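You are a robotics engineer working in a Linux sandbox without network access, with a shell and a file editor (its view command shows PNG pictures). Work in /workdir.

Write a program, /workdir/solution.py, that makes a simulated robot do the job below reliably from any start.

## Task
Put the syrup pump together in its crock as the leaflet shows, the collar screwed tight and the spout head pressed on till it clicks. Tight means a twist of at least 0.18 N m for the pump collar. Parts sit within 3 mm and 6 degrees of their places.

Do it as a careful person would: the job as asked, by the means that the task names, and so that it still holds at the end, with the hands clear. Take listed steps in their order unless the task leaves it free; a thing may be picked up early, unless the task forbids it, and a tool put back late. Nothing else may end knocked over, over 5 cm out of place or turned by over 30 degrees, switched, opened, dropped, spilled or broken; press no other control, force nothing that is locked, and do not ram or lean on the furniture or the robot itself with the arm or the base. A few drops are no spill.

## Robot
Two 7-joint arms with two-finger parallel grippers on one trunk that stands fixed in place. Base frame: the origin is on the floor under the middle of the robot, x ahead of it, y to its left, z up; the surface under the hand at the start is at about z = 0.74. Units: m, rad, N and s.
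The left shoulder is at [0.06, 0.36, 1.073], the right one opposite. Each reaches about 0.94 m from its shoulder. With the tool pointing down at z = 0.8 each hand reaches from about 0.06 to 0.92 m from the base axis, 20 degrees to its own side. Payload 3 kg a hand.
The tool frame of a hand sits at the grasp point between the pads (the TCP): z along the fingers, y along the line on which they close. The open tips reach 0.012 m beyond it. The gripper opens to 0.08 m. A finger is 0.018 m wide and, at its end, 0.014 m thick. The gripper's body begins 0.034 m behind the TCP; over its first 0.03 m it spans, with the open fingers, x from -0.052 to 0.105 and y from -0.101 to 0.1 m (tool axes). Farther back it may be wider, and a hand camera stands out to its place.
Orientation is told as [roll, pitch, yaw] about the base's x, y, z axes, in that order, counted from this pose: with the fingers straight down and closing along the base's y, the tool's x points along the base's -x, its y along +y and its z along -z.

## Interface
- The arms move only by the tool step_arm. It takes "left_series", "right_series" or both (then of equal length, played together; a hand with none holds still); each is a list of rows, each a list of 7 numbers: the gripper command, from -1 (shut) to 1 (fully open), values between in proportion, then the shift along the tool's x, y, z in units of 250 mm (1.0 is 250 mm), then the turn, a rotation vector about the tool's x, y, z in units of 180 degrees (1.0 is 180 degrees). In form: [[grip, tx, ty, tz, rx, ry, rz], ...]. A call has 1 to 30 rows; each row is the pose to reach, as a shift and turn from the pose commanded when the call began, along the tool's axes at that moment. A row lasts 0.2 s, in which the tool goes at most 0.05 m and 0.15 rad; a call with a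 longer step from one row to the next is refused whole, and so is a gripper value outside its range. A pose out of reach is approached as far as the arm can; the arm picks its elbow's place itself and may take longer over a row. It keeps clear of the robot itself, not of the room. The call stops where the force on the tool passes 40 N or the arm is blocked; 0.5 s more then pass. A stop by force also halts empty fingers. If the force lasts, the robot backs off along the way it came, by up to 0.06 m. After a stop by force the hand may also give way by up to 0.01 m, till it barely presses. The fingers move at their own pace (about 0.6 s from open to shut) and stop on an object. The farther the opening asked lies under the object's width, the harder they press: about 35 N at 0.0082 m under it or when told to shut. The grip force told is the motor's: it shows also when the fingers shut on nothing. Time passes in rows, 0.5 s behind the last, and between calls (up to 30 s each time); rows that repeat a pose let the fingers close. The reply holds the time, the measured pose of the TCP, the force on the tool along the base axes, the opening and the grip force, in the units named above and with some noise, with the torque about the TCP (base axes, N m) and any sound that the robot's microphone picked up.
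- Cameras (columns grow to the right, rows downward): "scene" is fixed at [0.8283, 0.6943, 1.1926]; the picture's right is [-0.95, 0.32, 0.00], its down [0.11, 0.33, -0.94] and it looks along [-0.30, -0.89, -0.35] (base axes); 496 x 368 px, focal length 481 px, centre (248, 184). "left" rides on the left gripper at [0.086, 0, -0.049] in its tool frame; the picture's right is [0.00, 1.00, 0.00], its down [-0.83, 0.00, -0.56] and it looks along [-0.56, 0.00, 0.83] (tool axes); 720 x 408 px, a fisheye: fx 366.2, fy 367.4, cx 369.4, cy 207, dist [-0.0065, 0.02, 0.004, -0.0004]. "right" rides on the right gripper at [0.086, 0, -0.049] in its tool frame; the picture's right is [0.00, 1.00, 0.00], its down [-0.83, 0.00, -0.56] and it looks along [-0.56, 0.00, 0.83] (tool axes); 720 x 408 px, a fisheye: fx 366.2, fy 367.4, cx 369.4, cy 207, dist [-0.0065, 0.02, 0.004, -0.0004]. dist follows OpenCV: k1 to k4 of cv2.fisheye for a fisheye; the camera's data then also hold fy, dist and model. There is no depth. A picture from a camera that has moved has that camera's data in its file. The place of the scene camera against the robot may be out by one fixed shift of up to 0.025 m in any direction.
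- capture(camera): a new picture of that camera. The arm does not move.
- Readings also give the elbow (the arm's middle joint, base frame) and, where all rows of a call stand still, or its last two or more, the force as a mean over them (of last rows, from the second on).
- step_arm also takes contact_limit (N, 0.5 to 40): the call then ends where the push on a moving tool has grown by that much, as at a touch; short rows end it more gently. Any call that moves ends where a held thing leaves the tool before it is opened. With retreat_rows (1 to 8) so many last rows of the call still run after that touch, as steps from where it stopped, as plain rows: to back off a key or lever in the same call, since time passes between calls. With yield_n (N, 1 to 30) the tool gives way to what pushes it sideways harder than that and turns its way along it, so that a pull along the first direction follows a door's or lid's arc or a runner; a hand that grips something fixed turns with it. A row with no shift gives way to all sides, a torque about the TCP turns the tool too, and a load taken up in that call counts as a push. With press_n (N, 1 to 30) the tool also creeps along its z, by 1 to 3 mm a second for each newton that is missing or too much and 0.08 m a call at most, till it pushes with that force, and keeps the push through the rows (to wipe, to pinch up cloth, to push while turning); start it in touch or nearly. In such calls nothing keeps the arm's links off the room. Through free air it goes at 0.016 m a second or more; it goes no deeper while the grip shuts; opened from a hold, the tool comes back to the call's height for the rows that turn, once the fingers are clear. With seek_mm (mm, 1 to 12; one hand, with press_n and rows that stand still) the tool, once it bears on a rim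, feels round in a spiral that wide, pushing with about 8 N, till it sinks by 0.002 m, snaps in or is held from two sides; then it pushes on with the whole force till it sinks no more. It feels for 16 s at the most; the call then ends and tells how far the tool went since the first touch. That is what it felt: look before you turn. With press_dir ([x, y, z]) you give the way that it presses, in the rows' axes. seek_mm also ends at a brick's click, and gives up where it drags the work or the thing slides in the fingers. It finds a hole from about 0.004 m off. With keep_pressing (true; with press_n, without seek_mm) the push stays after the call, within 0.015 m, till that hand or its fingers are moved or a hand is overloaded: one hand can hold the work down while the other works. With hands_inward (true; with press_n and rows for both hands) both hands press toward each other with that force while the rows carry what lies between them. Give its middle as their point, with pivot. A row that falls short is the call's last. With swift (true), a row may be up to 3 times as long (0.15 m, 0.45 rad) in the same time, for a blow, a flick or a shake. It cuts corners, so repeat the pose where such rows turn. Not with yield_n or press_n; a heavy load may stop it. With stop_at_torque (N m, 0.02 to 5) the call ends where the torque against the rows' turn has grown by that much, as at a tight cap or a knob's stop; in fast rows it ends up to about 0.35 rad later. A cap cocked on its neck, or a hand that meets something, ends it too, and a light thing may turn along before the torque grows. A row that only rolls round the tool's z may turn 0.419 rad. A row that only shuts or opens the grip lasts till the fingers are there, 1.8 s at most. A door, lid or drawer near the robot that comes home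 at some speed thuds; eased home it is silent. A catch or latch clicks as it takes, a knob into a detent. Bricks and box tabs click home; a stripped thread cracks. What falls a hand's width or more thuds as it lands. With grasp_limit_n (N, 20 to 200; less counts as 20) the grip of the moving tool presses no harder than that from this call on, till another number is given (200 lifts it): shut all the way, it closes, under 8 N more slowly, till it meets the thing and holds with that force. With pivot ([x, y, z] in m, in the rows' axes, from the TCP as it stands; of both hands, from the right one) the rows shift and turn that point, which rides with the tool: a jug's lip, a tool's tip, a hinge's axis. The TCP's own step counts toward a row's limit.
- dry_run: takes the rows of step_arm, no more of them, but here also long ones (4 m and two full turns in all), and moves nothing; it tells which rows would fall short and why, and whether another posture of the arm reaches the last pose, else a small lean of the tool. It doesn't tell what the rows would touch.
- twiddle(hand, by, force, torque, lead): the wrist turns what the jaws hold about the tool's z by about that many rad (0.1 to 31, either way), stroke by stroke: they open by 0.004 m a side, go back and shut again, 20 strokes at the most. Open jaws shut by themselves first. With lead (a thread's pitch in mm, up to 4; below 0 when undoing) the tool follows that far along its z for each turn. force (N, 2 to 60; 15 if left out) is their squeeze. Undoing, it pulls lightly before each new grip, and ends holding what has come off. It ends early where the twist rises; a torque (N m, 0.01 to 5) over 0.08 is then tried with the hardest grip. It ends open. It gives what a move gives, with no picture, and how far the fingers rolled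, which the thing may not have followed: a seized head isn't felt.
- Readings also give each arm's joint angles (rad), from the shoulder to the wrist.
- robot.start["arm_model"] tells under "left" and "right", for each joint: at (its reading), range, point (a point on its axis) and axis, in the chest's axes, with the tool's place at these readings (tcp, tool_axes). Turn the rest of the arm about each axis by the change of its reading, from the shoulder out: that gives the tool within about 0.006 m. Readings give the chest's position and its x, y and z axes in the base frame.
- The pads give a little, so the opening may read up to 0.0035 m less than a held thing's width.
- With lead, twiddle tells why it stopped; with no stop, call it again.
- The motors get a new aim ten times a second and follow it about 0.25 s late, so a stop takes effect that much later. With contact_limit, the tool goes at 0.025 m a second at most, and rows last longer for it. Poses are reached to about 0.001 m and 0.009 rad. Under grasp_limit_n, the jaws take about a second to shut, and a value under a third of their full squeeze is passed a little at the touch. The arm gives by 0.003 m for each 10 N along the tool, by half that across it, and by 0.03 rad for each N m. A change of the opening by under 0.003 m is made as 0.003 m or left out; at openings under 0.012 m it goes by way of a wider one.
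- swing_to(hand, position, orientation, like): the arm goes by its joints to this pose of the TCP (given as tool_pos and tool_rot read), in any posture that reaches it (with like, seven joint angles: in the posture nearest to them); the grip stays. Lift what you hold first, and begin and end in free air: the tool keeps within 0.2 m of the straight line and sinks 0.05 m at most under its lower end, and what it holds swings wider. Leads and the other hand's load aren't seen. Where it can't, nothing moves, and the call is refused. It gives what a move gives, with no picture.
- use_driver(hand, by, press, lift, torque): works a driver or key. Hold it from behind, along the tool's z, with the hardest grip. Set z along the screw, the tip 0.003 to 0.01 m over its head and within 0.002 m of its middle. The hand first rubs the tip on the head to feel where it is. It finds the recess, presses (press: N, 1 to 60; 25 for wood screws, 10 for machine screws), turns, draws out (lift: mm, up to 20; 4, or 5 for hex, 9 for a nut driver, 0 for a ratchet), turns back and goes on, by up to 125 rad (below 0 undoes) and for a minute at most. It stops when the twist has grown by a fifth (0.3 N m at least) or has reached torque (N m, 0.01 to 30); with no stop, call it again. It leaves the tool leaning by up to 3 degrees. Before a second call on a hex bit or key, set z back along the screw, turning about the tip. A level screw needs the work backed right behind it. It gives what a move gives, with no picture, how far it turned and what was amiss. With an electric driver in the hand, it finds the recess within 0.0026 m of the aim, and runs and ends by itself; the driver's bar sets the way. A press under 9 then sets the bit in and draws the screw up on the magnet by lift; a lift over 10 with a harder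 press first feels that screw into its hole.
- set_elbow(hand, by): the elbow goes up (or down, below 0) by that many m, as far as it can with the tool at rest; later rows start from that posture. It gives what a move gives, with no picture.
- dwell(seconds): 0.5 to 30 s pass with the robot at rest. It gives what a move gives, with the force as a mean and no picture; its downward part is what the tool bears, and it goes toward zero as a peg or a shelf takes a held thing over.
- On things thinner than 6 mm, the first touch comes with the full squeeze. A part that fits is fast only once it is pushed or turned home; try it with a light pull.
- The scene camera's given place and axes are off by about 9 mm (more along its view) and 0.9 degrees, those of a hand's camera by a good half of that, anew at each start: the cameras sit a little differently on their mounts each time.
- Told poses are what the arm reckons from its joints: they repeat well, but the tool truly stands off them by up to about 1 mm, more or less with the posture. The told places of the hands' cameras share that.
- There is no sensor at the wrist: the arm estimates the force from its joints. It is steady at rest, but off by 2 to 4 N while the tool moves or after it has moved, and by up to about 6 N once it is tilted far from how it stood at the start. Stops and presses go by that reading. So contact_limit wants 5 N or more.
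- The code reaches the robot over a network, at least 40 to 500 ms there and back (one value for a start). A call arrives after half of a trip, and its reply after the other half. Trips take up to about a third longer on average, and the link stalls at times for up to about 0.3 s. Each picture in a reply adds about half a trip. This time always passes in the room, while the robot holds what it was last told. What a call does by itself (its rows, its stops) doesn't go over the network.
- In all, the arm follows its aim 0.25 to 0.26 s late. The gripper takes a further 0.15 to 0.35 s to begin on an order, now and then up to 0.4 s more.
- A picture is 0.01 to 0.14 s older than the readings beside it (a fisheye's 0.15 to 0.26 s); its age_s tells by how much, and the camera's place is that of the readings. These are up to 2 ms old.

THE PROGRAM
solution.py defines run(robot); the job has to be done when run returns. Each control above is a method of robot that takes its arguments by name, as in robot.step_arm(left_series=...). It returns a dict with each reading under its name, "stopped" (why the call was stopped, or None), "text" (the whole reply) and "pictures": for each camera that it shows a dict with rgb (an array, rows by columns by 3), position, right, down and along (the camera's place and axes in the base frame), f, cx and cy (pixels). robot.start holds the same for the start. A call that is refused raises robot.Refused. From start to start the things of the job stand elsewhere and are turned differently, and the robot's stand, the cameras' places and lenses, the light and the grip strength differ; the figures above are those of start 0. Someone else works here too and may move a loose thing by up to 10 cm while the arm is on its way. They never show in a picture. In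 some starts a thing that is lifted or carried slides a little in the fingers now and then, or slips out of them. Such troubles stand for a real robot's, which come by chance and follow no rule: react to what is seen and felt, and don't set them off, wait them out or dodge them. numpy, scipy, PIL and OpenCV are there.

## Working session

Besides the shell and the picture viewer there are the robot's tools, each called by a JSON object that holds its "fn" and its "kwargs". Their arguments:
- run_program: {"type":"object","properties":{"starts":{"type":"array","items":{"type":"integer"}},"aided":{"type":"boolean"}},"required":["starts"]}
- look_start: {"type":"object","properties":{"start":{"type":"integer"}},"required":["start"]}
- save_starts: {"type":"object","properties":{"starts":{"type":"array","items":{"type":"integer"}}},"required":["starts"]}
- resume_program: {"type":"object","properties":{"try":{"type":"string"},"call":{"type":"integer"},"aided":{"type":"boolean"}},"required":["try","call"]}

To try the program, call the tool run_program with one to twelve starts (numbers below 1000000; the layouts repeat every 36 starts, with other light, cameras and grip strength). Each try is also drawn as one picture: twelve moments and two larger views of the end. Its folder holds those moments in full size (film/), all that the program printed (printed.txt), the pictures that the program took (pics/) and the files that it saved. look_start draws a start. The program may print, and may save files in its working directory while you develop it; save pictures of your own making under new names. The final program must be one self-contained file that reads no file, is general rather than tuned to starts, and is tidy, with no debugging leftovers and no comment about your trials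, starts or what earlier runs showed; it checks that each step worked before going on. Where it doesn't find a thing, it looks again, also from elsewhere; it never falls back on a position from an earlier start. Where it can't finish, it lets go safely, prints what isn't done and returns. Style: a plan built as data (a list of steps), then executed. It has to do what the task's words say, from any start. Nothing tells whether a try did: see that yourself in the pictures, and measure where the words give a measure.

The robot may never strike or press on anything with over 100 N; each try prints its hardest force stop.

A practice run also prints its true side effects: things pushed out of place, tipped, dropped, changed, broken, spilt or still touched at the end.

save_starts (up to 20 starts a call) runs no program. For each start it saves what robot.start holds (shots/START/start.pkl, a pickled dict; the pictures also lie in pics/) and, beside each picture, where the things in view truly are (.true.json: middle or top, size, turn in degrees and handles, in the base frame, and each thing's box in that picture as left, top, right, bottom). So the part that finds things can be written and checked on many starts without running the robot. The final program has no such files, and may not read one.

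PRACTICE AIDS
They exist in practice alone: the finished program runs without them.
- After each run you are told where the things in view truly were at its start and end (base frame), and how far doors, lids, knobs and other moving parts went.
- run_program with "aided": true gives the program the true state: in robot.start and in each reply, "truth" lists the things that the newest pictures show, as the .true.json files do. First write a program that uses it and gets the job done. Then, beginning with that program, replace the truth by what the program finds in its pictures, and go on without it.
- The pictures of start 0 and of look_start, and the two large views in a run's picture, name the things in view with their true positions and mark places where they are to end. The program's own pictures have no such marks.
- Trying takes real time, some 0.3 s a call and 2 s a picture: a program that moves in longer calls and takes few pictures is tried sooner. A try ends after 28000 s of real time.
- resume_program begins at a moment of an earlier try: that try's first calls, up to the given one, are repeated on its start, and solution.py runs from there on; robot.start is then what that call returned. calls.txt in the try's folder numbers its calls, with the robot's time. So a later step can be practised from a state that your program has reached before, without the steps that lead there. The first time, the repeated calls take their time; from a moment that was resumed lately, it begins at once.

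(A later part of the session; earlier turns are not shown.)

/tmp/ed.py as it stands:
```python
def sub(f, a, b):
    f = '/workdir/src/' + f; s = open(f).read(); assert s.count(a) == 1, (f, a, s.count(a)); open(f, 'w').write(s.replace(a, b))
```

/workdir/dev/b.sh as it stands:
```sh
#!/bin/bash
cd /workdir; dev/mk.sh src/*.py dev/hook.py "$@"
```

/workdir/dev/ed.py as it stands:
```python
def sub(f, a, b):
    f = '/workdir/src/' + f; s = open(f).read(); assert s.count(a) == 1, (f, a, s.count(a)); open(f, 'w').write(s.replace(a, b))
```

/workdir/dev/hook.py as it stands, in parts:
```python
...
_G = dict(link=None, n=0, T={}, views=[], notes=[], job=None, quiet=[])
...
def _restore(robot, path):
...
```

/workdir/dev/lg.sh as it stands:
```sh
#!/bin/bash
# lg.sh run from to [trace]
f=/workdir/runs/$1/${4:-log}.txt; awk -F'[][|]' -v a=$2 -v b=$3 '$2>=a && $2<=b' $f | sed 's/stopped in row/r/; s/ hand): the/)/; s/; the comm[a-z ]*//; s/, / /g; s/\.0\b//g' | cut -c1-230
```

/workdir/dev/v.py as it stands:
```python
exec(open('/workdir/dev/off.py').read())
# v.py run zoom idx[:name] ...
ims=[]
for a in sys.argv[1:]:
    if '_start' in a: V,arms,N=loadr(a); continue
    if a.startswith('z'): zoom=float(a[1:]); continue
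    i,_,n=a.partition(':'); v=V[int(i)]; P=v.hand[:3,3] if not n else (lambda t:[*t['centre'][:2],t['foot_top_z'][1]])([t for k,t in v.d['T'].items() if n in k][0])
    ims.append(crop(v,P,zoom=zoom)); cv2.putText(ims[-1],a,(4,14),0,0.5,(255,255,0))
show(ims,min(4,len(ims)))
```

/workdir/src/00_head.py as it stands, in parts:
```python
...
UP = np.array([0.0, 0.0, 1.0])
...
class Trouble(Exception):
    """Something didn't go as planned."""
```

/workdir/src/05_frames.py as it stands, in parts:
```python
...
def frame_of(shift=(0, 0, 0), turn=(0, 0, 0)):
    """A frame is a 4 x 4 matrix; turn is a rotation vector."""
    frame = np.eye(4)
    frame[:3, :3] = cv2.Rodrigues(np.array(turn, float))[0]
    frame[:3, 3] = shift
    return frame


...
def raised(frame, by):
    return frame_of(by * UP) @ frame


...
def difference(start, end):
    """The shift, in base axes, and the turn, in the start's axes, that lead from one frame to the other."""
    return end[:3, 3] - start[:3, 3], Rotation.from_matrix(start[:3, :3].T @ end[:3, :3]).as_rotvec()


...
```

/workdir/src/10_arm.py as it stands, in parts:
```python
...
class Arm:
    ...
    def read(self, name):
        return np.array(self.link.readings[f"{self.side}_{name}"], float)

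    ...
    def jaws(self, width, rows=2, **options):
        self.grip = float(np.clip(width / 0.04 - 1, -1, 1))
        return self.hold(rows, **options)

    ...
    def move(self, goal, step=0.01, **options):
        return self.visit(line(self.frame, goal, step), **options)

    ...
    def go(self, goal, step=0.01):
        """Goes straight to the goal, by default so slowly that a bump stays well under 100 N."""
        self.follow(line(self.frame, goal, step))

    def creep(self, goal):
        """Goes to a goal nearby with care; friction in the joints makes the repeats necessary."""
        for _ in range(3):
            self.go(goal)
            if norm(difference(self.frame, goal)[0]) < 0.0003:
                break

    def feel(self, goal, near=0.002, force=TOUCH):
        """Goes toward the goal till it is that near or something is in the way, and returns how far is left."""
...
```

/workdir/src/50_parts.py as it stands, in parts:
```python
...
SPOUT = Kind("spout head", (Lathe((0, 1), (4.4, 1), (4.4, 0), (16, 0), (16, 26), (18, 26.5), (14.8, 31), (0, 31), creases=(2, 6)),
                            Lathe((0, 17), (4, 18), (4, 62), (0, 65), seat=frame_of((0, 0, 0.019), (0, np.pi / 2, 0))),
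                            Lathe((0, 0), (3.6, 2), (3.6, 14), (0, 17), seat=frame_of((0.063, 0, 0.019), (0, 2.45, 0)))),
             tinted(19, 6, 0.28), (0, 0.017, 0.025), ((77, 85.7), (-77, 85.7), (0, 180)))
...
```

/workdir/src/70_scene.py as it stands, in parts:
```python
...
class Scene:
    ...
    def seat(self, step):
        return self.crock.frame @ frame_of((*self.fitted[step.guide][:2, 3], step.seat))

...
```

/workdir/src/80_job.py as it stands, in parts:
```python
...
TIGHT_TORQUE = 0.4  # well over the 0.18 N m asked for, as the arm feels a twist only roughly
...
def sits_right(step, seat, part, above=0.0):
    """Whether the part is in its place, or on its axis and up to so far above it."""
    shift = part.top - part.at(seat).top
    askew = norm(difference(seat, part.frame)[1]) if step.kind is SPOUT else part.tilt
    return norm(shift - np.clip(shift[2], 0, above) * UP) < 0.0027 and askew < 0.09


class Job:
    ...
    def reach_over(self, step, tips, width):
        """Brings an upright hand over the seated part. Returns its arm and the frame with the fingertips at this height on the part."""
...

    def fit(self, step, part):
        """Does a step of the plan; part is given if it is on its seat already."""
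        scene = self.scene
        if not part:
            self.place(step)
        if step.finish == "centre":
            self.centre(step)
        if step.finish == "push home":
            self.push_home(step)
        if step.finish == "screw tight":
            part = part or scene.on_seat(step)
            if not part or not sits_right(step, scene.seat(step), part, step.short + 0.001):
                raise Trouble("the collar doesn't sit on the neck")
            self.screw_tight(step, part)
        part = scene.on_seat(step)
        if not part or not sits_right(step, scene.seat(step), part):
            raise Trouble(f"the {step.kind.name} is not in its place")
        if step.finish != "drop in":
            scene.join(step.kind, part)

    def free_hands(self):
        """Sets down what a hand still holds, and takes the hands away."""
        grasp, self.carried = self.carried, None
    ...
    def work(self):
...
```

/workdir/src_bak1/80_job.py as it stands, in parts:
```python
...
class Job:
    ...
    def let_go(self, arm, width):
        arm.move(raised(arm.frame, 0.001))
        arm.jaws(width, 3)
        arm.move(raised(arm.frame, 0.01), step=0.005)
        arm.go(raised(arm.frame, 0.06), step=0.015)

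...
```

```bash
cd /workdir; dev/lg.sh 065_start0 116 135; dev/lg.sh 065_start0 119 140 trace; grep -E "stop|TROUBLE|candidate|examined" runs/065_start0/log.txt | sed 's/ || T.*//' | cut -c1-200 | head -30; cat dev/x13.py
```

```text
[120|187|v26] confirm neck seal 0.9144 [0.5684 0.0636 0.756] || T [0.568 0.063 0.759] tilt 0 yaw -125 z [0.756 0.762] err [0.4 0.6 0]
[123|195|v27] confirm neck seal 0.7861 [0.5683 0.0637 0.756] || T [0.568 0.063 0.759] tilt 0 yaw -125 z [0.756 0.762] err [0.3 0.7 0]
[130|208|v27] MOVED neck seal [0.569 0.063 0.759] [0.561 0.157 0.761] 88
[130|208|v27]   stop step_arm r 14 (right) held thing left the toolNone [0.5684 0.0634 0.773] [-0.5 1 1] 0.0302
[131|210|v27] MOVED neck seal [0.561 0.157 0.761] [0.271 0.364 0.262] 94
[131|210|v27]   stop step_arm None thud [0.5686 0.0633 0.7741] [-0.4 1.7 1.1] 0.0302
[132|212|v27] MOVED neck seal [0.271 0.364 0.262] [-0.968 0.687 0.003] 180
[132|212|v27]   stop step_arm None thud thud [0.5685 0.0634 0.7741] [-0.4 1.8 1.2] 0
[133|213|v27] holds neck seal 0 || T [-0.968 0.687 0.003] tilt 180 yaw -56 z [0 0.006]
[133|213|v27] TROUBLE the fingers don't hold the neck seal || T [-0.968 0.687 0.003] tilt 180 yaw -56 z [0 0.006]
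[121|193.8] step_arm 28 contact_limit=6 r [0.5682 0.0637 0.8034] [0.004 0.002 0.92] [1.4 -1 0.6] 0.058 0.1 Mz 0.19   T [0.568 0.063 0.759] 0 -125
[124|195.9] step_arm 1  r [0.5682 0.0637 0.8035] [0.004 0.002 0.92] [1.5 -1 0.6] 0.058 0.2 Mz 0.2   T [0.568 0.063 0.759] 0 -125
[125|200.1] step_arm 18 contact_limit=6 r [0.5682 0.0638 0.7681] [-0.002 0 0.913] [0.8 0.5 1.4] 0.058 0 Mz -0.03   T [0.568 0.063 0.759] 0 -125
[126|200.9] step_arm 1  r [0.5682 0.0638 0.7693] [-0.002 0 0.913] [0.3 0.9 1.4] 0.058 0 Mz 0   T [0.568 0.063 0.759] 0 -125
[127|201.8] step_arm 1  r [0.5679 0.0635 0.7676] [0 -0.007 0.921] [0.5 0.5 2.5] 0.058 0 Mz 0.1   T [0.568 0.063 0.759] 0 -125
[128|202.6] step_arm 1  r [0.5685 0.0631 0.7692] [-0.004 0.003 0.909] [-0.3 0.2 2.6] 0.058 0 Mz -0.18   T [0.568 0.063 0.759] 0 -125
[129|205.3] step_arm 4 grasp_limit_n=20 r [0.5685 0.0633 0.7694] [-0.004 0.003 0.909] [0 0.4 2.5] 0.0396 20.8 Mz -0.24   T [0.569 0.063 0.759] 1 -125
[130|208.5] step_arm 15  r [0.5684 0.0634 0.773] [0.005 0.005 0.918] [-0.5 1 1] 0.0302 0.1 Mz -0.25 r 14 (right) held thing left the tool  T [0.561 0.157 0.761] 88 -169
[131|209.7] step_arm 3  r [0.5686 0.0633 0.7741] [-0.003 0.003 0.918] [-0.4 1.7 1.1] 0.0302 0.1 Mz -0.06  thud T [0.271 0.364 0.262] 94 -16
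[132|212.3] step_arm 4 grasp_limit_n=20 r [0.5685 0.0634 0.7741] [-0.003 0.003 0.918] [-0.4 1.8 1.2] 0 14.6 Mz -0.05  thud thud T [-0.968 0.687 0.003] 180 -56
[133|213.4] step_arm 3  r [0.5685 0.0634 0.7741] [-0.003 0.003 0.918] [-0.5 1.8 1.2] 0 14.9 Mz -0.04   T [-0.968 0.687 0.003] 180 -56
[134|214.2] step_arm 1  r [0.5684 0.0633 0.7752] [-0.003 0.003 0.918] [-0.9 1 0.7] 0 15 Mz -0.1   T [-0.968 0.687 0.003] 180 -56
[135|215.8] step_arm 3  r [0.5684 0.0633 0.7752] [-0.003 0.003 0.918] [-0.9 1 0.7] 0.016 0.1 Mz -0.09   T [-0.968 0.687 0.003] 180 -56
[136|217] step_arm 3  r [0.5685 0.0633 0.7902] [-0.003 0.001 0.918] [0 1 1.7] 0.016 0.1 Mz -0.03   T [-0.968 0.687 0.003] 180 -56
[137|218.6] step_arm 5  r [0.5684 0.0635 0.8351] [-0.003 0.001 0.918] [-2.1 -2.2 -0.3] 0.016 0.1 Mz -0.09   T [-0.968 0.687 0.003] 180 -56
[138|220.8] step_arm 8  r [0.5685 0.0628 1.0994] [-0.003 0.003 0.918] [0.3 -0.8 0.4] 0.016 0.1 Mz -0.12   T [-0.968 0.687 0.003] 180 -56
[139|223.5] swing_to 0  r [0.3799 -0.5003 1.1202] [-0.002 -0.002 0.002] [-1.3 -0.8 0.8] 0.016 0 Mz -0.14   T [-0.968 0.687 0.003] 180 -56
[140|225.8] swing_to 0  l [0.5598 0.1989 1.1006] [-0.002 0.499 -0.002] [1.7 2.1 0.7] 0.08 0.1 Mz 0.38   T [-0.968 0.687 0.003] 180 -56
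[130|208|v27]   stop step_arm stopped in row 14 (right hand): the held thing left the tool; the commanded pose is now the measured one None [0.5684, 0.0634, 0.773] [-0.5, 1.0, 1.0] 0.0302
[131|210|v27]   stop step_arm None thud [0.5686, 0.0633, 0.7741] [-0.4, 1.7, 1.1] 0.0302
[132|212|v27]   stop step_arm None thud, thud [0.5685, 0.0634, 0.7741] [-0.4, 1.8, 1.2] 0
[133|213|v27] TROUBLE the fingers don't hold the neck seal
[205|312|v43] candidate neck seal 0.1378 [1.0734, -0.4877, 0.8078] 0
[205|312|v43] candidate neck seal 0.1359 [1.011, -0.3879, 0.8578] 0
[213|345|v44]   stop step_arm stopped in row 18 (right hand): the force on the tool passed its limit at 50 N (the readings are from after th None [0.8313, -0.4543, 0.9654] [-1.5, 0.9, 0.9] 0.016
[213|345|v44] TROUBLE the right arm stopped: stopped in row 18 (right hand): the force on the tool passed its limit at 50 N (the readings are from after the stop); the commanded pose is now the measur
[214|346|v44]   stop step_arm stopped in row 1 (right hand): the force on the tool passed its limit at 40 N (the readings are from after the None [0.8326, -0.4546, 0.9653] [-0.7, -1.1, 0.1] 0.016
[285|446|v60] candidate neck seal 0.1483 [1.0129, -0.3883, 0.8578] 0
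[285|446|v60] candidate neck seal 0.1296 [1.0771, -0.4897, 0.8078] 0
[306|493|v64] examined neck seal 0.01191 [0.9684, -0.4691, 0.8481] 63.89
[314|520|v65]   stop step_arm stopped in row 15 (right hand): the force on the tool passed its limit at 40 N (the readings are from after th None [0.8362, -0.4589, 0.9713] [2.3, -0.3, 1.3] 0.016
[314|520|v65] TROUBLE the right arm stopped: stopped in row 15 (right hand): the force on the tool passed its limit at 40 N (the readings are from after the stop); the commanded pose is now the measur
[386|618|v81] candidate neck seal 0.1487 [1.0154, -0.3886, 0.8578] 0
[386|618|v81] candidate neck seal 0.144 [1.0818, -0.4914, 0.8078] 0
[389|640|v81]   stop step_arm stopped in row 15 (right hand): the force on the tool passed its limit at 40 N (the readings are from after th None [0.8439, -0.3837, 0.9711] [0.6, -0.4, 1.6] 0.016
[389|640|v81] TROUBLE the right arm stopped: stopped in row 15 (right hand): the force on the tool passed its limit at 40 N (the readings are from after the stop); the commanded pose is now the measur
[461|736|v97] candidate neck seal 0.1498 [1.0169, -0.3886, 0.8578] 0
[461|736|v97] candidate neck seal 0.1253 [1.0798, -0.4893, 0.8078] 0
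[464|755|v97]   stop step_arm stopped in row 15 (right hand): the force on the tool passed its limit at 40 N (the readings are from after th None [0.8442, -0.3841, 0.9711] [2.6, -2.0, 1.0] 0.016
[464|755|v97] TROUBLE the right arm stopped: stopped in row 15 (right hand): the force on the tool passed its limit at 40 N (the readings are from after the stop); the commanded pose is now the measur
[536|853|v113] candidate neck seal 0.122 [1.0797, -0.4882, 0.8078] 0
[544|883|v114]   stop step_arm stopped in row 18 (right hand): the force on the tool passed its limit at 51 N (the readings are from after th None [0.8295, -0.455, 0.9638] [-0.7, 3.0, 4.0] 0.016
[544|883|v114] TROUBLE the right arm stopped: stopped in row 18 (right hand): the force on the tool passed its limit at 51 N (the readings are from after the stop); the commanded pose is now the measu
[616|979|v130] candidate neck seal 0.1272 [1.0168, -0.3916, 0.8578] 0
[616|979|v130] candidate neck seal 0.1252 [1.0796, -0.493, 0.8078] 0
[637|1027|v134] examined neck seal 0.1086 [1.0691, -0.3896, 0.8466] 37.3
[645|1054|v135]   stop step_arm stopped in row 18 (right hand): the force on the tool passed its limit at 46 N (the readings are from after th None [0.8295, -0.4583, 0.9667] [0.2, 0.7, 2.7] 0.016
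[645|1054|v135] TROUBLE the right arm stopped: stopped in row 18 (right hand): the force on the tool passed its limit at 46 N (the readings are from after the stop); the commanded pose is now the meas
def run(robot):
    link = Link(robot); _G['link'] = link; global note
    note = lambda *a, **k: None
    S = Scene(link); T = lambda n='neck seal': _G['T'][n]
    for a in sorted(S.arms, key=lambda arm: -abs(arm.frame[1, 3])): a.park()
    arm = S.arms[0]
    for p in ((0.55, -0.05, 1.1), (0.6, 0.25, 1.1)): S.look_from(arm, hand_frame(p, pitch=0.3)); arm.hold(1)
    def postxy():
        r = T('valve rest'); return np.array(r['centre'][:2]) + Rotation.from_euler('z', r['yaw'], degrees=True).apply([0.032, 0, 0])[:2]
    yaw0 = arm.facing(np.array(T()['centre'])); rng = np.random.default_rng(int(T()['centre'][0] * 1e3) + SEED)
    def at(xy, tips, yaw=0): return hand_frame((*xy, tips + 0.012), yaw0 + yaw)
    def tilt(): return min(T()['tilt'], 180 - T()['tilt'])
    def soft(g, near=0.001):
        if arm.feel(g, near, 8) > 0.004: raise Trouble('blocked')
    arm.swing(at(postxy(), 0.85)); arm.jaws(0.058); arm.go(at(postxy(), 0.89)); arm.hold(1); soft(at(postxy(), 0.80)); soft(at(postxy(), 0.775))
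    off = np.array(T()['centre'][:2]) - postxy()
    cand = postxy() + np.stack(np.meshgrid(*[np.arange(-0.3, 0.3, 0.01)] * 2), -1).reshape(-1, 2)
    cand = cand[norm(cand - arm.shoulder[:2], axis=1) < 0.68]
    cand = cand[Delaunay([t['centre'][:2] for t in _G['T'].values() if 0.735 < t['foot_top_z'][0] < 0.76]).find_simplex(cand) >= 0]
    room = np.min([norm(cand - t['centre'][:2], axis=1) - max(t['size'][:2]) / 2 - (0.115 if t['foot_top_z'][1] > 0.775 else 0.06) for n, t in _G['T'].items() if n != 'neck seal'], axis=0)
    spot = cand[(np.minimum(room, 0) - 0.03 * norm(cand - postxy(), axis=1)).argmax()]
    def side(spread=0.27): return wrap(2 * (np.radians(T('valve rest')['yaw']) - yaw0)) / 2 + rng.uniform(-spread, spread)
    def hop(g):
        arm.go(raised(arm.frame, 0.012), step=0.004); arm.go(raised(arm.frame, 0.93 - arm.frame[2, 3])); arm.go(raised(g, 0.93 - g[2, 3]), step=0.02); arm.go(raised(g, 0.02)); soft(g, 0.003)
    def up(): return T()['foot_top_z'][0] > 0.748
    def lay():
        d = at(spot, 0.7425); hop(raised(d, 0.04)); s = '>'
        for k in range(2):
            left = arm.feel(d, 0.001, 8); s += f'L{left * 1e3:.0f}' if left > 0.003 else ''
            arm.jaws(0.02, 3); f = arm.frame; arm.visit([f @ frame_of((0, w * 0.015, 0)) for w in (1, 1, 1, -1, -1, -1, 0, 0)]); arm.move(raised(f, 0.05), step=0.005); arm.hold(2)
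            if not up(): break
            s += f'STUCK{tilt()}'
        return s + (f't{tilt()}' if tilt() > 2 else '')
    def reset():
        s = ''
        for k in range(9):
            t = T(); post = postxy() + off; d = np.array(t['centre'][:2]) - post; rel = np.array(t['centre']) - arm.frame[:3, 3]
            near = t['centre'][2] > 0.764 and arm.frame[2, 3] > 0.779 and norm(rel) < 0.04
            if tilt() < 3 and norm(d) < 0.003 and t['centre'][2] < 0.7605: arm.jaws(0.058, 3); return s, True
            if near and 0.012 < arm.opening < 0.026 and tilt() < 20:
                for z in (0.771, 0.765): arm.creep(frame_of((*(post - T()['centre'][:2]), z - T()['centre'][2])) @ arm.frame)
                for w in (0.03, 0.036, 0.041, 0.058): arm.jaws(w, 3)
            elif near and 0.002 < arm.opening < 0.026: s += lay()
            elif norm(d) < 0.0055 and tilt() < 17:
                arm.jaws(0.058, 3); arm.move(raised(arm.frame, 0.79 - arm.frame[2, 3])); arm.move(at(post, 0.775, wrap(2 * (bearing(d) + np.pi / 2 - yaw0)) / 2)); soft(raised(arm.frame, -0.017)); arm.jaws(0.041, 3); arm.jaws(0.058, 3)
            elif norm(d) < 0.025 and tilt() < 50:
                a = np.radians(tilt()); arm.jaws(0.058, 3); arm.move(raised(arm.frame, 0.80 - arm.frame[2, 3])); arm.jaws(0.02, 3)
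                g = at(t['centre'][:2] - unit(d) * 0.0183 * np.cos(a), max(0.7615, t['centre'][2] + 0.0183 * np.sin(a) - 0.0025), wrap(2 * (bearing(d) + np.pi / 2 - yaw0)) / 2)
                arm.move(raised(g, 0.02)); soft(g); arm.jaws(0, 4); arm.move(raised(g, 0.02), step=0.003); s += ' W'
            elif tilt() < 3 and not up() and norm(d) > 0.045:
                g = at(T()['centre'][:2], 0.7405, wrap(2 * (bearing(d) - yaw0)) / 2 * (norm(d) < 0.08)); arm.jaws(0.058, 3); hop(g); arm.creep(g); arm.jaws(0, 4); hop(at(post, 0.78, side()))
            else: return s + f' lost d{norm(d) * 1e3:.0f} t{tilt()}', False
        return s + ' gave up', False
    for n in range(COUNT):
        name = rng.choice(list(V)); tips, width, speed, top = V[name]
        g = at(postxy() + off + rng.uniform(-0.0007, 0.0007, 2), 0.756, side()); r0 = np.array(T('valve rest')['centre'])
        arm.move(raised(arm.frame, 0.782 - arm.frame[2, 3])); arm.move(raised(g, 0.014)); soft(raised(g, tips / 1e3 + 0.001)); arm.creep(raised(g, tips / 1e3))
        arm.jaws(width / 1e3, 4, grasp_limit_n=20); s = f'{name} {arm.opening * 1e3:.1f}'; stops = ''
        for _ in range(3):
            stop = arm.move(raised(g, top / 1e3), step=speed / 1e3) or ''; stops += stop
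            if not stop or '40 N' in stop: break
        s += f' w{arm.opening * 1e3:.0f}z{(T()["centre"][2] - 0.759) * 1e3:.0f}t{tilt()}'
        if width: arm.jaws(0, 4)
        stops += arm.move(raised(g, 0.018), step=0.002) or ''; arm.hold(2)
        t = T(); d = norm(np.array(t['centre'][:2]) - postxy() - off) * 1e3; held = t['centre'][2] > 0.764 and 0.002 < arm.opening < 0.026
        s += ' ' + (('OK' if arm.opening > 0.012 else 'wall') + (f'{tilt()}' if tilt() > 5 else '') if held else f'd{d:.0f}t{tilt()}')
        moved = norm(T('valve rest')['centre'] - r0) * 1e3; s += (f' r{moved:.0f}' if moved > 4 else '') + ('F' if '40 N' in stops else '')
        if '40 N' in stops or 'passed' in stops: open('stops.txt', 'a').write(name + stops + '\n'); s += 'F'
        try: k, go = reset()
        except Trouble as e: k, go = ' ' + str(e)[-60:], False
        print(s + k, end=' | ')
        if not go: break
V = dict(A=(0.6, 0, 0.3, 6.5), B=(-1.5, 32, 0.3, 5.6), C=(0.3, 31, 0.3, 5.6), D=(0.3, 27, 0.3, 5.6), E=(0.3, 35, 0.3, 5.4)); SEED = 3; COUNT = 20
```

```bash
cd /workdir; ls runs | cut -d_ -f1 | uniq -c | tail -24 | tr '\n' ' '; for r in 052 053 054 055 056 057; do for f in runs/${r}_*/printed.txt; do echo "$f: $(head -c 700 $f | tr '\n' ' ')"; done; done 2>/dev/null | cut -c6-420 | head -50
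```

```text
      1 042       1 043       1 044       1 045       1 046       3 047       1 048       1 049       1 050       1 051       1 052       3 053       3 054       6 055       1 056       1 057       1 058       3 059       4 060       5 061       6 062       6 063       6 064       6 065 052_start11/printed.txt: 1.3 0.3: 38.6(w6.0 x0 z-2 t26 r0)S None {'name': 'neck seal', 'centre': [0.567, 0.025, 0.769], 'size': [0.041, 0.041, 0.006], 'yaw': -122.0, 'tilt': 26, 'foot_top_z': [0.755, 0.784]} 
053_start25/printed.txt: lost F wall67 
053_start34/printed.txt: lost A wall23 okr9 C wall29r4 wall25r4 D w39d3t8r3 E wall26 wall66 F okr8 ok 
054_start12/printed.txt: spot [0.6986 0.3322] [-0.0003] F 39.8 ok> iLOST iLOST | F 39.8 ok r4> iLOST i W>- iSTUCK again iLOST i | F 39.8 ok r4> iLOST iSTUCK lost | 
054_start30/printed.txt: spot [0.6    0.2923] [0.002] A 38.8 okF> i i | A 38.6 wall28>+ i iSTUCK lost | 
054_start34/printed.txt: spot [0.4785 0.1916] [0.0067] A 38.6 okthe left arm stopped: stopped in row 1 (left hand): the held thing left the tool; the commanded pose is now the measured one | 
055_start13/printed.txt: [246|364|v41] TROUBLE the crock is not where it was || T [0.635, -0.071, 0.963] tilt 1 yaw 149.0 z [0.907, 1.019] [352|507|v61] TROUBLE the crock is not where it was || T [0.899, 0.034, 0.796] tilt 0 yaw -90.0 z [0.74, 0.852] [458|648|v81] TROUBLE the crock is not where it was || T [0.899, 0.034, 0.796] tilt 0 yaw -90.0 z [0.74, 0.852] [563|788|v101] TROUBLE the crock is not where it was
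055_start15/printed.txt: The pump is put together, the collar is tight and the spout head has clicked. cpu 18 calls 289 views 46 
055_start16/printed.txt: [133|216|v27] TROUBLE the fingers don't hold the neck seal || T [0.547, 0.068, 0.746] tilt 10 yaw 18.0 z [0.739, 0.754] [235|391|v48] TROUBLE something is in the hand's way at the neck seal || T [0.548, 0.068, 0.746] tilt 10 yaw 19.0 z [0.739, 0.754] [337|571|v69] TROUBLE something is in the hand's way at the neck seal || T [0.548, 0.068, 0.746] tilt 10 yaw 21.0 z [0.739, 0.754] [440|752
055_start17/printed.txt: [165|256|v30] TROUBLE the neck seal is not to be seen || T [0.486, -0.158, 0.881] tilt 91 yaw -24.0 z [0.86, 0.902] [394|636|v79] TROUBLE the neck seal is not to be seen || T [0.348, -0.014, 0.882] tilt 92 yaw 0.0 z [0.861, 0.903] [623|1032|v128] TROUBLE the neck seal is not to be seen || T [0.347, -0.001, 0.881] tilt 94 yaw 0.0 z [0.86, 0.902] [824|1367|v171] TROUBLE the neck seal is no
055_start6/printed.txt: [239|395|v37] TROUBLE the neck seal is not in its place || T [0.606, -0.033, 0.88] tilt 12 yaw -8.0 z [0.871, 0.889] [372|602|v60] TROUBLE something is in the hand's way at the neck seal || T [0.516, -0.161, 0.743] tilt 0 yaw 148.0 z [0.74, 0.746] [473|760|v81] TROUBLE something is in the hand's way at the neck seal || T [0.516, -0.161, 0.744] tilt 0 yaw 154.0 z [0.741, 0.747] [625|992|v1
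055_start8/printed.txt: The pump is put together, the collar is tight and the spout head has clicked. cpu 17 calls 276 views 46 
057_start8/printed.txt: slow: (7.2 w18 xy1,-0 z10 t0)(0.2 w18 xy-0,-1 z3 t0)(0.4 w27 xy-0,-1 z1 t0)(0.4 w26 xy-0,-1 z1 t0)(0.4 w58 xy-0,-1 z1 t0) re(-2.1 w47 xy-0,-1 z1 t0)(3.2 w47 xy0,0 z7 t0) 
```

```bash
cd /workdir; for r in 047 048 049 050 051; do for f in runs/${r}_*/printed.txt; do echo "$f: $(head -c 900 $f | tr '\n' ' ')"; done; done 2>/dev/null | cut -c6-700 | head -20; tail -1 dev/x11.py dev/x12.py 2>/dev/null | cut -c1-300; ls dev; for f in runs/06[1-5]*/trace.txt; do awk -v f=${f:5:11} '/grasp_limit_n=20/ && !d {d=1; a=$0; getline b; getline c; n=split(a,A," "); print f, gensub(/.* [lr] \[[^,]*, [^,]*, ([0-9.]*)\].*\] ([0-9.]*) [0-9.]* Mz.*/,"z\\1 w\\2",1,a), gensub(/.* [lr] \[[^,]*, [^,]*, ([0-9.]*)\].*\] ([0-9.]*) [0-9.]* Mz (.*)/,"| z\\1 w\\2 \\3",1,b)}' $f; done 2>/dev/null | sed 's/stopped in row/r/; s/hand): the held.*T/T/' | cut -c1-130
```

```text
047_start11/printed.txt: C: w39 z0 t0 d1 | w38 z3 t6 d3 STOP | w34 z3 t10 d4 | w58 z-1 t29 d8 rest 1mm 2deg > wall29 in wall41 in unseen 
047_start13/printed.txt: C: w39 z0 t0 d1 | w33 z4 t3 d2 STOP | w36 z3 t8 d3 | w58 z1 t16 d5 rest 4mm 0deg > wall16 in[the neck seal is not where it was] in D: w39 z0 t0 d0 | w30 z5 t1 d2 STOP | w30 z-1 t30 d10 | w58 z-1 t29 d10 rest 1mm 1deg > wall29[the left arm stopped: stopped in row 8 (left hand): the held thing left the tool; the commanded pose is now the measured one] wall32[something is in the hand's way at the neck seal] wall32[something is in the hand's way at the neck seal] wall32[something is in the hand's way at the neck seal] wall32[something is in the hand's way at the neck seal] wall32[something is in the hand's way at the neck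 seal] 
047_start6/printed.txt: C: w40 z0 t0 d1 | w33 z4 t1 d1 STOP | w33 z-1 t30 d9 | w58 z-1 t29 d8 rest 1mm -1deg > wall29 in[something is in the hand's way at the neck seal] in[something is in the hand's way at the neck seal] in[something is in the hand's way at the neck seal] in[something is in the hand's way at the neck seal] in[something is in the hand's way at the neck seal] 
048_start11/printed.txt: 20 20 2: 3.1/3.2  3.2/3.6  4.4/4.8  3.7/3.7  4.9/4.9  3.4/3.6 STUCK[3, -1, 12] STUCK[3, -1, 12] STUCK[2, -1, 12] STUCK[3, -1, 12]   
049_start11/printed.txt: 31 1.3: (4.6 w30 z7 t8)(5.7 w30 z5 t2)(6.4 w31 z4 t3) shut(6.6 w18 z5 t1)(16.3 w18 z15 t0) reset 1 33 1.3: (4.0 w35 z3 t9)(6.6 w32 z2 t11) shut(6.4 w6 z-1 t33)(15.7 w6 z8 t33) reset None {'name': 'neck seal', 'centre': [0.602, 0.016, 0.746], 'size': [0.041, 0.041, 0.006], 'yaw': -141.0, 'tilt': 9, 'foot_top_z': [0.739, 0.753]} 
050_start11/printed.txt: 40 1.3: (0.6 w39.9 g0 z0 t0 r0)(3.6 w39.9 g0 z0 t0 r0)(6.8 w39.9 g0 z0 t0 r0) 31(6.8 w30.9 g0 z0 t0 r0) shut(6.8 w0.0 g0 z0 t0 r0)t0 reset 1 39.5 1.3: (1.0 w40.6 g0 z0 t0 r0)(4.2 w40.6 g0 z0 t0 r0)(6.3 w40.6 g0 z0 t0 r0) 31(6.4 w30.8 g0 z0 t0 r0) shut(6.4 w0.0 g0 z0 t0 r0)t0 reset 1 39 1.3: (1.4 w38.9 g4 z0 t0 r0)(3.6 w38.9 g3 z2 t0 r0)(6.3 w38.4 g2 z2 t0 r0) 31(6.3 w38.4 g20 z2 t0 r0) reset 1 38.5 1.3: (1.1 w39.4 g0 z0 t0 r0)(4.2 w39.4 g0 z0 t0 r0)(6.3 w39.4 g0 z0 t0 r0) 31(6.3 w30.4 g0 z0 t0 r0) shut(6.3 w0.0 g26 z0 t0 r0)t0 reset 1 38 1.3: (1.6 w39.3 g4 z0 t0 r0)(3.6 w39.1 g3 z1 t1 r0)(6.5 w38.6 g2 z2 t1 r0) 31(6.5 w38.4 g20 z2 t1 r0) reset 1 37 1.3: (1.2 w38
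051_start11/printed.txt: 32:39.8(-120.0,-120.0) 29:39.6(-120.0,-119.0) 25:39.4(-120.0,-119.0) 22:39.3(-120.0,-119.0) 19:38.9(-119.0,-119.0) 15:38.6(-119.0,-120.0) 13:38.8(-120.0,-120.0) 11:38.9(-120.0,-120.0) 7:39.3(-120.0,-120.0) 5:39.6(-120.0,-120.0) 1:39.6(-120.0,-120.0) 88:39.6(-120.0,-120.0) 85:39.4(-120.0,-120.0) 82:39.3(-120.0,-120.0) 78:38.8(-119.0,-120.0) 75:38.6(-119.0,-120.0) 73:38.8(-119.0,-120.0)  
b.sh
cam.py
census.py
dsheet.py
ed.py
f0.py
f1.py
f2.py
f3.py
g1.py
hook.py
lay.py
lg.sh
m1.py
mk.sh
mounts.pkl
off.py
r1.py
r2.py
s1.py
sh.py
shapes.py
sheet.py
sift.py
slips.py
st.py
sub.py
t1.py
t10.py
t11.py
t12.py
t13.py
t14.py
t15.py
t16.py
t17.py
t18.py
t19.py
t2.py
t20.py
t21.py
t22.py
t23.py
t24.py
t25.py
t26.py
t27.py
t28.py
t3.py
t4.py
t5.py
t6.py
t7.py
t8.py
t9.py
true.py
v.py
v2.py
v3.py
v4.py
x1.py
x10.py
x11.py
x12.py
x13.py
x2.py
x3.py
x4.py
x5.py
x6.py
x7.py
x8.py
x9.py
061_start12 z0.768 w0.0395 | z0.7728 w0.0265 -0.06 r 12 (left hand): the held thing left the tool; 
061_start21 z0.7664 w0.0395 | z0.7731 w0.0384 -0.05  
061_start25 z0.7685 w0.0387 | z0.7736 w0.018 -0.07 r 11 (left hand): the held thing left the tool; 
061_start30 z0.7681 w0.0388 | z0.7724 w0.0288 0.05 r 14 (left hand): the held thing left the tool; 
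061_start34 z0.7662 w0.0394 | z0.7703 w0.0313 -0.02 r 14 (left hand): the held thing left the tool; 
062_start13 z0.7692 w0.0394 | z0.7725 w0.0305 -0.11 r 14 (left T [0.683, 0.053, 0.764] 9 -126.0
062_start16 z0.7689 w0.0396 | z0.7736 w0.0304 -0.06 r 17 (right T [0.589, 0.069, 0.763] 8 -121.0
062_start17 z0.7677 w0.0397 | z0.772 w0.0304 0.07 r 15 (right T [0.447, 0.12, 0.764] 0 -106.0
062_start19 z0.7685 w0.0391 | z0.7728 w0.0299 -0.1 r 15 (left T [0.548, 0.103, 0.763] 4 -127.0
062_start6/ z0.7687 w0.0394 | z0.7725 w0.0308 -0.22 r 12 (right T [0.536, 0.135, 0.764] 0 -124.0
062_start8/ z0.7682 w0.0399 | z0.7724 w0.0308 -0.17 r 14 (left T [0.683, 0.162, 0.764] 0 -123.0
063_start20 z0.769 w0.0396 | z0.7738 w0.0311 -0.15 r 16 (left T [0.52, 0.111, 0.762] 9 -106.0
063_start23 z0.7687 w0.039 | z0.7725 w0.0301 -0.05 r 13 (left T [0.505, 0.041, 0.764] 2 -141.0
063_start26 z0.7682 w0.04 | z0.772 w0.0307 -0.2 r 14 (right T [0.646, 0.076, 0.764] 1 -125.0
063_start28 z0.7685 w0.039 | z0.7733 w0.0301 -0.14 r 13 (left T [0.745, 0.211, 0.764] 1 -123.0
063_start31 z0.769 w0.0389 | z0.7728 w0.0319 -0.31 r 14 (left T [0.641, 0.088, 0.766] 89 -15.0
063_start33 z0.7691 w0.0394 | z0.7726 w0.0333 0.15 r 15 (left T [0.613, 0.106, 0.762] 10 -133.0
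064_start10 z0.7693 w0.0393 | z0.7725 w0.0293 -0.18 r 12 (left T [0.592, 0.184, 0.756] 154 145.0
064_start19 z0.7698 w0.0386 | z0.7727 w0.0386 -0.1   T [0.548, 0.105, 0.762] 7 -121.0
064_start22 z0.7684 w0.0387 | z0.7722 w0.0298 -0.02 r 13 (left T [0.631, 0.055, 0.764] 8 -136.0
064_start28 z0.7681 w0.0394 | z0.7711 w0.0307 -0.14 r 12 (left T [0.744, 0.21, 0.764] 0 -130.0
064_start32 z0.7701 w0.0389 | z0.7736 w0.0306 0.11 r 14 (left T [0.353, 0.425, 0.765] 3 -85.0
064_start35 z0.768 w0.0398 | z0.7729 w0.0304 -0.12 r 15 (left T [0.762, 0.065, 0.764] 0 -138.0
065_start0/ z0.7694 w0.0396 | z0.773 w0.0302 -0.25 r 14 (right T [0.561, 0.157, 0.761] 88 -169.0
065_start10 z0.7684 w0.0393 | z0.773 w0.0293 -0.18 r 14 (left T [0.602, 0.138, 0.764] 0 -102.0
065_start11 z0.7688 w0.0394 | z0.7727 w0.0303 -0.14 r 12 (right T [0.553, 0.031, 0.764] 2 -122.0
065_start15 z0.7689 w0.0395 | z0.7722 w0.0304 -0.03 r 13 (left T [0.596, 0.119, 0.765] 2 -130.0
065_start32 z0.7699 w0.0391 | z0.7732 w0.03 0.02 r 13 (left T [0.354, 0.427, 0.764] 3 -82.0
065_start4/ z0.7684 w0.0397 | z0.7722 w0.0292 0.1 r 11 (left T [0.49, 0.115, 0.763] 13 -73.0
```

```bash
cd /workdir; for r in 058 059 060 061; do for f in runs/${r}_*/printed.txt; do echo "$f: $(head -c 900 $f | tr '\n' ' ')"; done; done 2>/dev/null | cut -c6-600 | head -20; cat dev/x10.py | tail -30 | cut -c1-260; python3 dev/v.py 065_start0 z3 26:seal 27:seal 065_start4 z3 26:seal 27:seal
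```

```text
058_start8/printed.txt: slow: (7.0 w18 xy-0,-1 z9 t0)(0.4 w18 xy0,-1 z3 t0)(0.1 w27 xy-0,-2 z1 t0)(0.1 w35 xy-0,-2 z1 t0)(0.1 w58 xy-0,-1 z1 t0) fast: (6.9 w18 xy1,-0 z8 t0)(1.4 w18 xy0,0 z2 t0)(1.4 w57 xy0,0 z2 t0) c(0.6 w58 xy0,0 z2 t0) c(0.2 w58 xy0,0 z2 t0) slow: (6.3 w18 xy1,-0 z8 t0)(0.2 w18 xy-0,-1 z2 t0)(0.2 w27 xy-0,-1 z2 t0)(0.2 w35 xy-0,-1 z2 t0)(0.2 w58 xy-0,-1 z2 t0) c(0.7 w58 xy-0,-1 z2 t0) c(1.1 w58 xy-1,0 z2 t0) fast: (6.5 w18 xy1,1 z8 t1)(0.1 w18 xy-1,-1 z2 t0)(0.2 w58 xy-1,-1 z2 t0) c(1.1 w58 xy-1,-1 z2 t0) c(0.2 w58 xy1,-1 z2 t0) slow: (6.9 w18 xy0,-1 z8 t0)(0.5 w18 xy0
059_start21/printed.txt: A 39.5 w0d1t0 S | A 39.1 ok x2 z-0 t5 S | A 39.5 w1d10t30 r5 S | 
059_start30/printed.txt: A 39.6 w0d67t0 S | 
059_start34/printed.txt: A 39.4 w6d1t0 S | A 39.4 w4d49t29 S | 
060_start12/printed.txt: B 39.8 w36z2t1 OK | A 38.7 w20z5t1 OK | B 39.0 w31z4t3 OK r4 | B 39.3 w39z2t1 d12t13 r4 W> | C 39.3 w31z-1t29 wall22> | C 39.5 w31z4t3 OK | C 39.8 w31z5t2 OK | B 38.5 w38z2t1 d1t0 | A 39.5 w6z1t27 wall27> | B 39.0 w34z4t11 d13t28 W> | C 39.3 w31z4t4 OK | A 38.7 w18z6t0 OK | B 38.7 w38z2t1 OK | C 39.5 w31z4t2 OK | 
060_start25/printed.txt: A 39.0 w18z6t0 OK | B 49.8 w31z5t1 OK | C 39.3 w30z-1t32 wall31 r12> | A 39.7 w19z5t0 OKF | A 39.0 w30z19t36 d11t36 r11 W lost d2 t90 | 
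060_start30/printed.txt: A 38.6 w18z6t0 OK | B 39.8 w40z0t1 d5t0F the left arm stopped: it fell short | 
060_start34/printed.txt: A 39.7 w18z5t1 OK | A 39.7 w18z6t0 OK | B 39.7 w40z0t1 d1t0 | A 39.7 w0z-16t0 d57t0 r25 lost d57 t0 | 
061_start12/printed.txt: D 39.5 w26z5t1 OK | B 39.8 w31z5t2 OK | E 38.7 w38z4t15 d8t23 r6 W> | B 39.8 w31z5t1 OK | D 38.5 w27z-1t29 wall37> | A 39.0 w18z6t1 OK | C 38.7 w30z4t3 OK | B 39.5 w38z4t12 d17t30 W W> | D 39.8 w27z3t12 wall33 r5> | B 39.8 w32z4t3 OK | E 39.0 w35z4t1 OK | D 39.3 w26z5t0 OK gave up | 
061_start21/printed.txt: B 39.5 w38z3t9 d21t35 W> | A 38.8 w18z5t2 OKF W> | B 39.1 w31z5t5 OK | A 39.5 w22z-1t32 d21t32 r6FF  after the stop); the commanded pose is now the measured one | 
061_start25/printed.txt: A 38.7 w18z5t1 OK | C 38.6 w31z5t2 OK | D 39.0 w27z5t0 OK | A 39.6 w18z5t2 OK | D 39.0 w27z5t0 OK | C 39.6 w38z4t16 d18t34 W> | E 38.9 w38z3t6 d1t0 | D 39.6 w28z5t2 OKFF | C 38.7 w30z4t7 OK6 r6 gave up | 
061_start30/printed.txt: C 38.8 w30z5t1 OK | B 39.6 w30z0t33 wall33 blocked | 
061_start34/printed.txt: B 39.4 w31z-13t9 d55t9 lost d55 t9 | 
                    g = at(T()['centre'][:2], 0.7425, rng.uniform(-0.3, 0.3)); arm.move(raised(g, 0.02)); arm.jaws(0, 3); arm.creep(raised(g, 0.006)); arm.move(g, step=0.002); arm.jaws(0.02, 4)
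                    arm.move(raised(g, 0.012), step=0.003); arm.hold(5); s += ' i' + ('' if up() else 'LOST'); arm.move(g, step=0.002); release(0)
                    if up(): s += 'STUCK'; break
                if up(): continue
                g = at(T()['centre'][:2], 0.7405); arm.jaws(0.058, 3); arm.move(raised(g, 0.01)); soft(g); arm.jaws(0, 4); hop(at(post, 0.785))
                for z in (0.77, 0.7648): arm.creep(frame_of((*(post - T()['centre'][:2]), z - T()['centre'][2])) @ arm.frame)
                for w in (0.03, 0.036, 0.041, 0.058): arm.jaws(w, 3)
            else: return s + ' lost', False
        return s + ' gave up', False
    for n in range(COUNT):
        name = rng.choice(list(V)); tips, speed, phase = V[name]
        rel = wrap(12 * (np.radians(T()['yaw'] + phase + rng.uniform(-3, 3)) - yaw0)) / 12
        g = at(postxy() + off + rng.uniform(-0.0005, 0.0005, 2), 0.756, rel); r0 = np.array(T('valve rest')['centre'])
        arm.move(raised(arm.frame, 0.78 - arm.frame[2, 3])); arm.move(raised(g, 0.012)); soft(raised(g, tips / 1e3 + 0.001)); arm.creep(raised(g, tips / 1e3))
        arm.jaws(0, 4, grasp_limit_n=20); w0 = arm.opening
        for _ in range(2):
            stop = arm.move(raised(g, 0.007), step=speed / 1e3) or ''
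            if arm.frame[2, 3] > g[2, 3] + 0.006 or '40 N' in stop: break
        arm.hold(2)
        if arm.opening < 0.026: arm.move(raised(g, 0.016), step=0.002)
        t = T(); d = norm(np.array(t['centre'][:2]) - postxy() - off) * 1e3; held = t['centre'][2] > 0.764 and 0.002 < arm.opening < 0.026
        s = f'{name} {w0 * 1e3:.1f} ' + (('ok' if arm.opening > 0.012 else 'wall') + (f'{tilt()}' if tilt() > 8 else '') if held else f'w{arm.opening * 1e3:.0f}d{d:.0f}t{tilt()}')
        moved = norm(T('valve rest')['centre'] - r0) * 1e3; s += (f' r{moved:.0f}' if moved > 4 else '') + ('F' if '40 N' in stop else '')
        try:
            if held: s += lay()
            k, go = reset()
        except Trouble as e: k, go = str(e), False
        print(s + k, end=' | ')
        if not go: break
V = dict(A=(0.5, 0.3, 15), F=(0.5, 0.3, 0)); SEED = 2; COUNT = 14
```

View /workdir/pics/a.png

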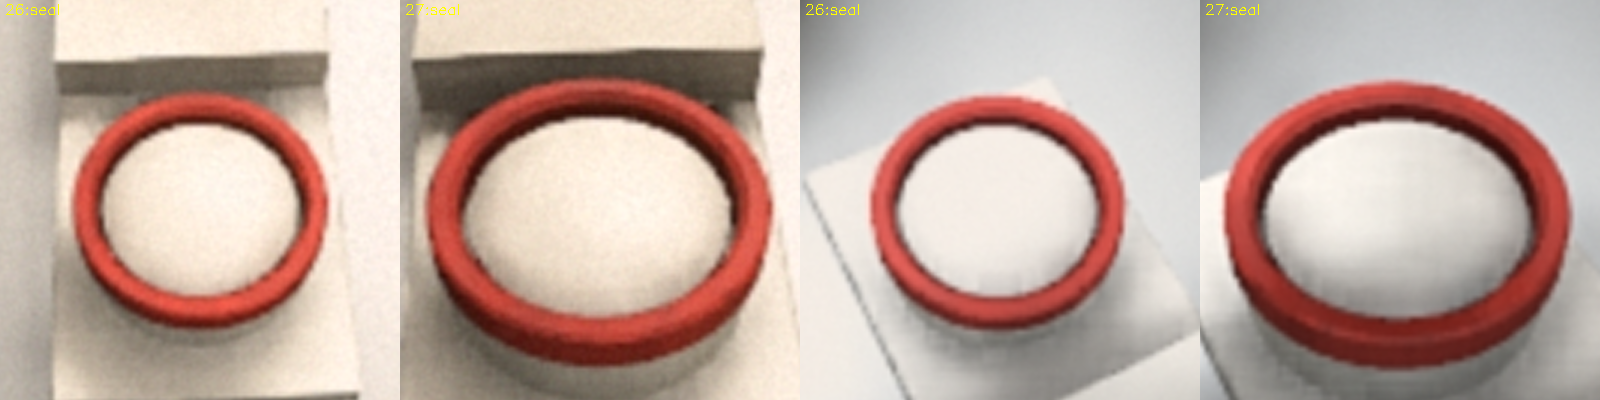

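```bash
cd /workdir; cat > /tmp/e.py <<'E'
exec(open('dev/ed.py').read())
sub('80_job.py','''    askew = norm(difference(seat, part.frame)[1]) if step.kind is SPOUT else part.tilt
    return norm(shift - np.clip(shift[2], 0, above) * UP) < 0.0027 and askew < 0.09
''','''    return norm(shift - np.clip(shift[2], 0, above) * UP) < 0.0027 and part.tilt < 0.09
''')
sub('80_job.py','''    def fit(self, step, part):
''','''    def turn_by_cap(self, step, angle):
        """Turns the spout head on its stem, holding it above its tube."""
        arm, grip = self.reach_over(step, 0.0245, step.gape)
        start, end = (grip @ frame_of(turn=half * UP) for half in (angle / 2, -angle / 2))
        arm.go(raised(start, 0.02))
        if arm.feel(start) > 0.003:
            raise Trouble("something is in the hand's way at the spout head")
        arm.creep(start)
        arm.jaws(0, 4, grasp_limit_n=step.squeeze)
        arm.move(end, stop_at_torque=TIGHT_TORQUE)
        arm.let_go(step.gape)

    def fit(self, step, part):
''')
sub('80_job.py','''            raise Trouble(f"the {step.kind.name} is not in its place")
''','''            raise Trouble(f"the {step.kind.name} is not in its place")
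        off_label = difference(part.frame, scene.seat(step))[1][2]
        if step.kind is SPOUT and abs(off_label) > 0.07:
            self.turn_by_cap(step, off_label)
            raise Trouble("the spout head had to be turned to the label")
''')
E
python3 /tmp/e.py
cat > /tmp/r.py <<'E'
def run(robot):
    J, _ = _restore(robot, '/workdir/runs/065_start32/state_566.pkl'); J.calibrated = True; _G['most'] = 3
    J.work(); print('left:', [s.kind.name for s in J.to_do])
E
dev/b.sh /tmp/r.py; tail -5 runs/065_start32/calls.txt | cut -c1-150; dev/lg.sh 065_start4 116 330 | grep -v -E "found|stand|crock|first" | cut -c1-200 | head -20
```

```text
621 1310.9 s step_arm
622 1312.4 s step_arm
623 1314.2 s step_arm
624 1315.3 s step_arm
625 1317.6 s swing_to
[117|175|v25] calibrated left 0.7984 [0.5499 -0.0005 0.74]
[117|175|v25] STEP neck seal False
[117|175|v25] grasp neck seal lay aside left 0.718 0.1676 0 0
[123|201|v26] confirm neck seal 0.9605 [0.4892 0.1146 0.756] || T [0.489 0.115 0.759] tilt 0 yaw -79 z [0.756 0.762] err [0.2 -0.4 0]
[126|209|v27] confirm neck seal 0.8461 [0.4893 0.1146 0.756] || T [0.489 0.115 0.759] tilt 0 yaw -79 z [0.756 0.762] err [0.3 -0.4 0]
[132|222|v27] MOVED neck seal [0.49 0.115 0.759] [0.49 0.115 0.763] 13
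[132|222|v27] MOVED valve rest [0.483 0.146 0.75] [0.478 0.151 0.75] 0
[132|222|v27]   stop step_arm r 11 (left) held thing left the toolNone [0.4894 0.1145 0.7722] [0 -0.8 -0.3] 0.0292
[135|227|v27] holds neck seal 0.0397 || T [0.489 0.114 0.763] tilt 24 yaw -72 z [0.749 0.777]
[135|227|v27] TROUBLE the fingers don't hold the neck seal || T [0.489 0.114 0.763] tilt 24 yaw -72 z [0.749 0.777]
[137|230|v27] MOVED neck seal [0.489 0.114 0.763] [0.489 0.114 0.759] 27
[141|238|v27] STEP neck seal True
[206|331|v43] on seat neck seal -2.843e-06 [18.8 -14.6 21.4] [-81.6 33.8 -149] || T [0.489 0.114 0.759] tilt 27 yaw -71 z [0.743 0.774] err [82 -130 141.8]
[206|331|v43] candidate neck seal 0.8219 [0.489 0.1145 0.7588] 0 || T [0.489 0.114 0.759] tilt 27 yaw -71 z [0.743 0.774]
[206|331|v43] candidate neck seal 0.2167 [0.9175 -0.4121 0.7583] 55 || T [0.489 0.114 0.759] tilt 27 yaw -71 z [0.743 0.774]
[206|331|v43] candidate neck seal 0.1686 [1.034 0.0998 0.8328] 0 || T [0.489 0.114 0.759] tilt 27 yaw -71 z [0.743 0.774]
[206|331|v43] candidate neck seal 0.1591 [0.2 -0.4 0.8] 25 || T [0.489 0.114 0.759] tilt 27 yaw -71 z [0.743 0.774]
[226|391|v47] examined neck seal 0.9075 [0.4893 0.1145 0.7582] 27.73 || T [0.489 0.114 0.759] tilt 27 yaw -71 z [0.743 0.774]
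[226|391|v47] STEP neck seal False
[226|391|v47] grasp neck seal lay aside left 0.6461 0.1053 0 0
```

{"fn": "resume_program", "kwargs": {"try": "065_start32", "call": 625, "aided": true}}

```text
start 32: the program ran to its end; ended at 1595 s after 181 calls; force stops 0; side effects: none; picture: runs/066_start32/film.png
truly, at the start (base frame, m): neck seal middle [0.354, 0.425, 0.759], turned -88.0 degrees; pump barrel middle [0.426, 0.595, 0.796], turned 123.0 degrees; valve ball middle [0.418, 0.386, 0.748], turned -7.0 degrees; pump spring middle [0.607, 0.363, 0.765], turned -47.0 degrees; pump plunger middle [0.486, 0.422, 0.779], turned 37.0 degrees; portion ring middle [0.428, 0.16, 0.747], turned 93.0 degrees; pump collar middle [0.31, 0.218, 0.752], turned -16.0 degrees; spout head middle [0.33, 0.331, 0.755], turned 104.0 degrees; valve rest middle [0.353, 0.457, 0.75], turned -88.0 degrees; syrup crock middle [0.5, 0.3, 0.809], turned -90.0 degrees; drying block middle [0.549, 0.489, 0.765], turned -105.0 degrees; syrup pump leaflet middle [0.787, 0.338, 0.873], turned -77.0 degrees
truly, at the end (base frame, m): pump plunger middle [0.499, 0.3, 0.89], turned -165.0 degrees; portion ring middle [0.499, 0.3, 0.899], turned 138.0 degrees; pump collar middle [0.499, 0.3, 0.879], turned -20.0 degrees; spout head middle [0.472, 0.298, 0.932], turned -85.0 degrees; valve rest middle [0.353, 0.454, 0.75], turned -84.0 degrees; syrup crock middle [0.499, 0.3, 0.809], turned -85.0 degrees; drying block middle [0.549, 0.489, 0.765], turned -105.0 degrees
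[95|1466|v18] TROUBLE the spout head had to be turned to the label || T [0.472, 0.298, 0.932] tilt 1 yaw -85.0 z [0.915, 0.949]
left: []
```

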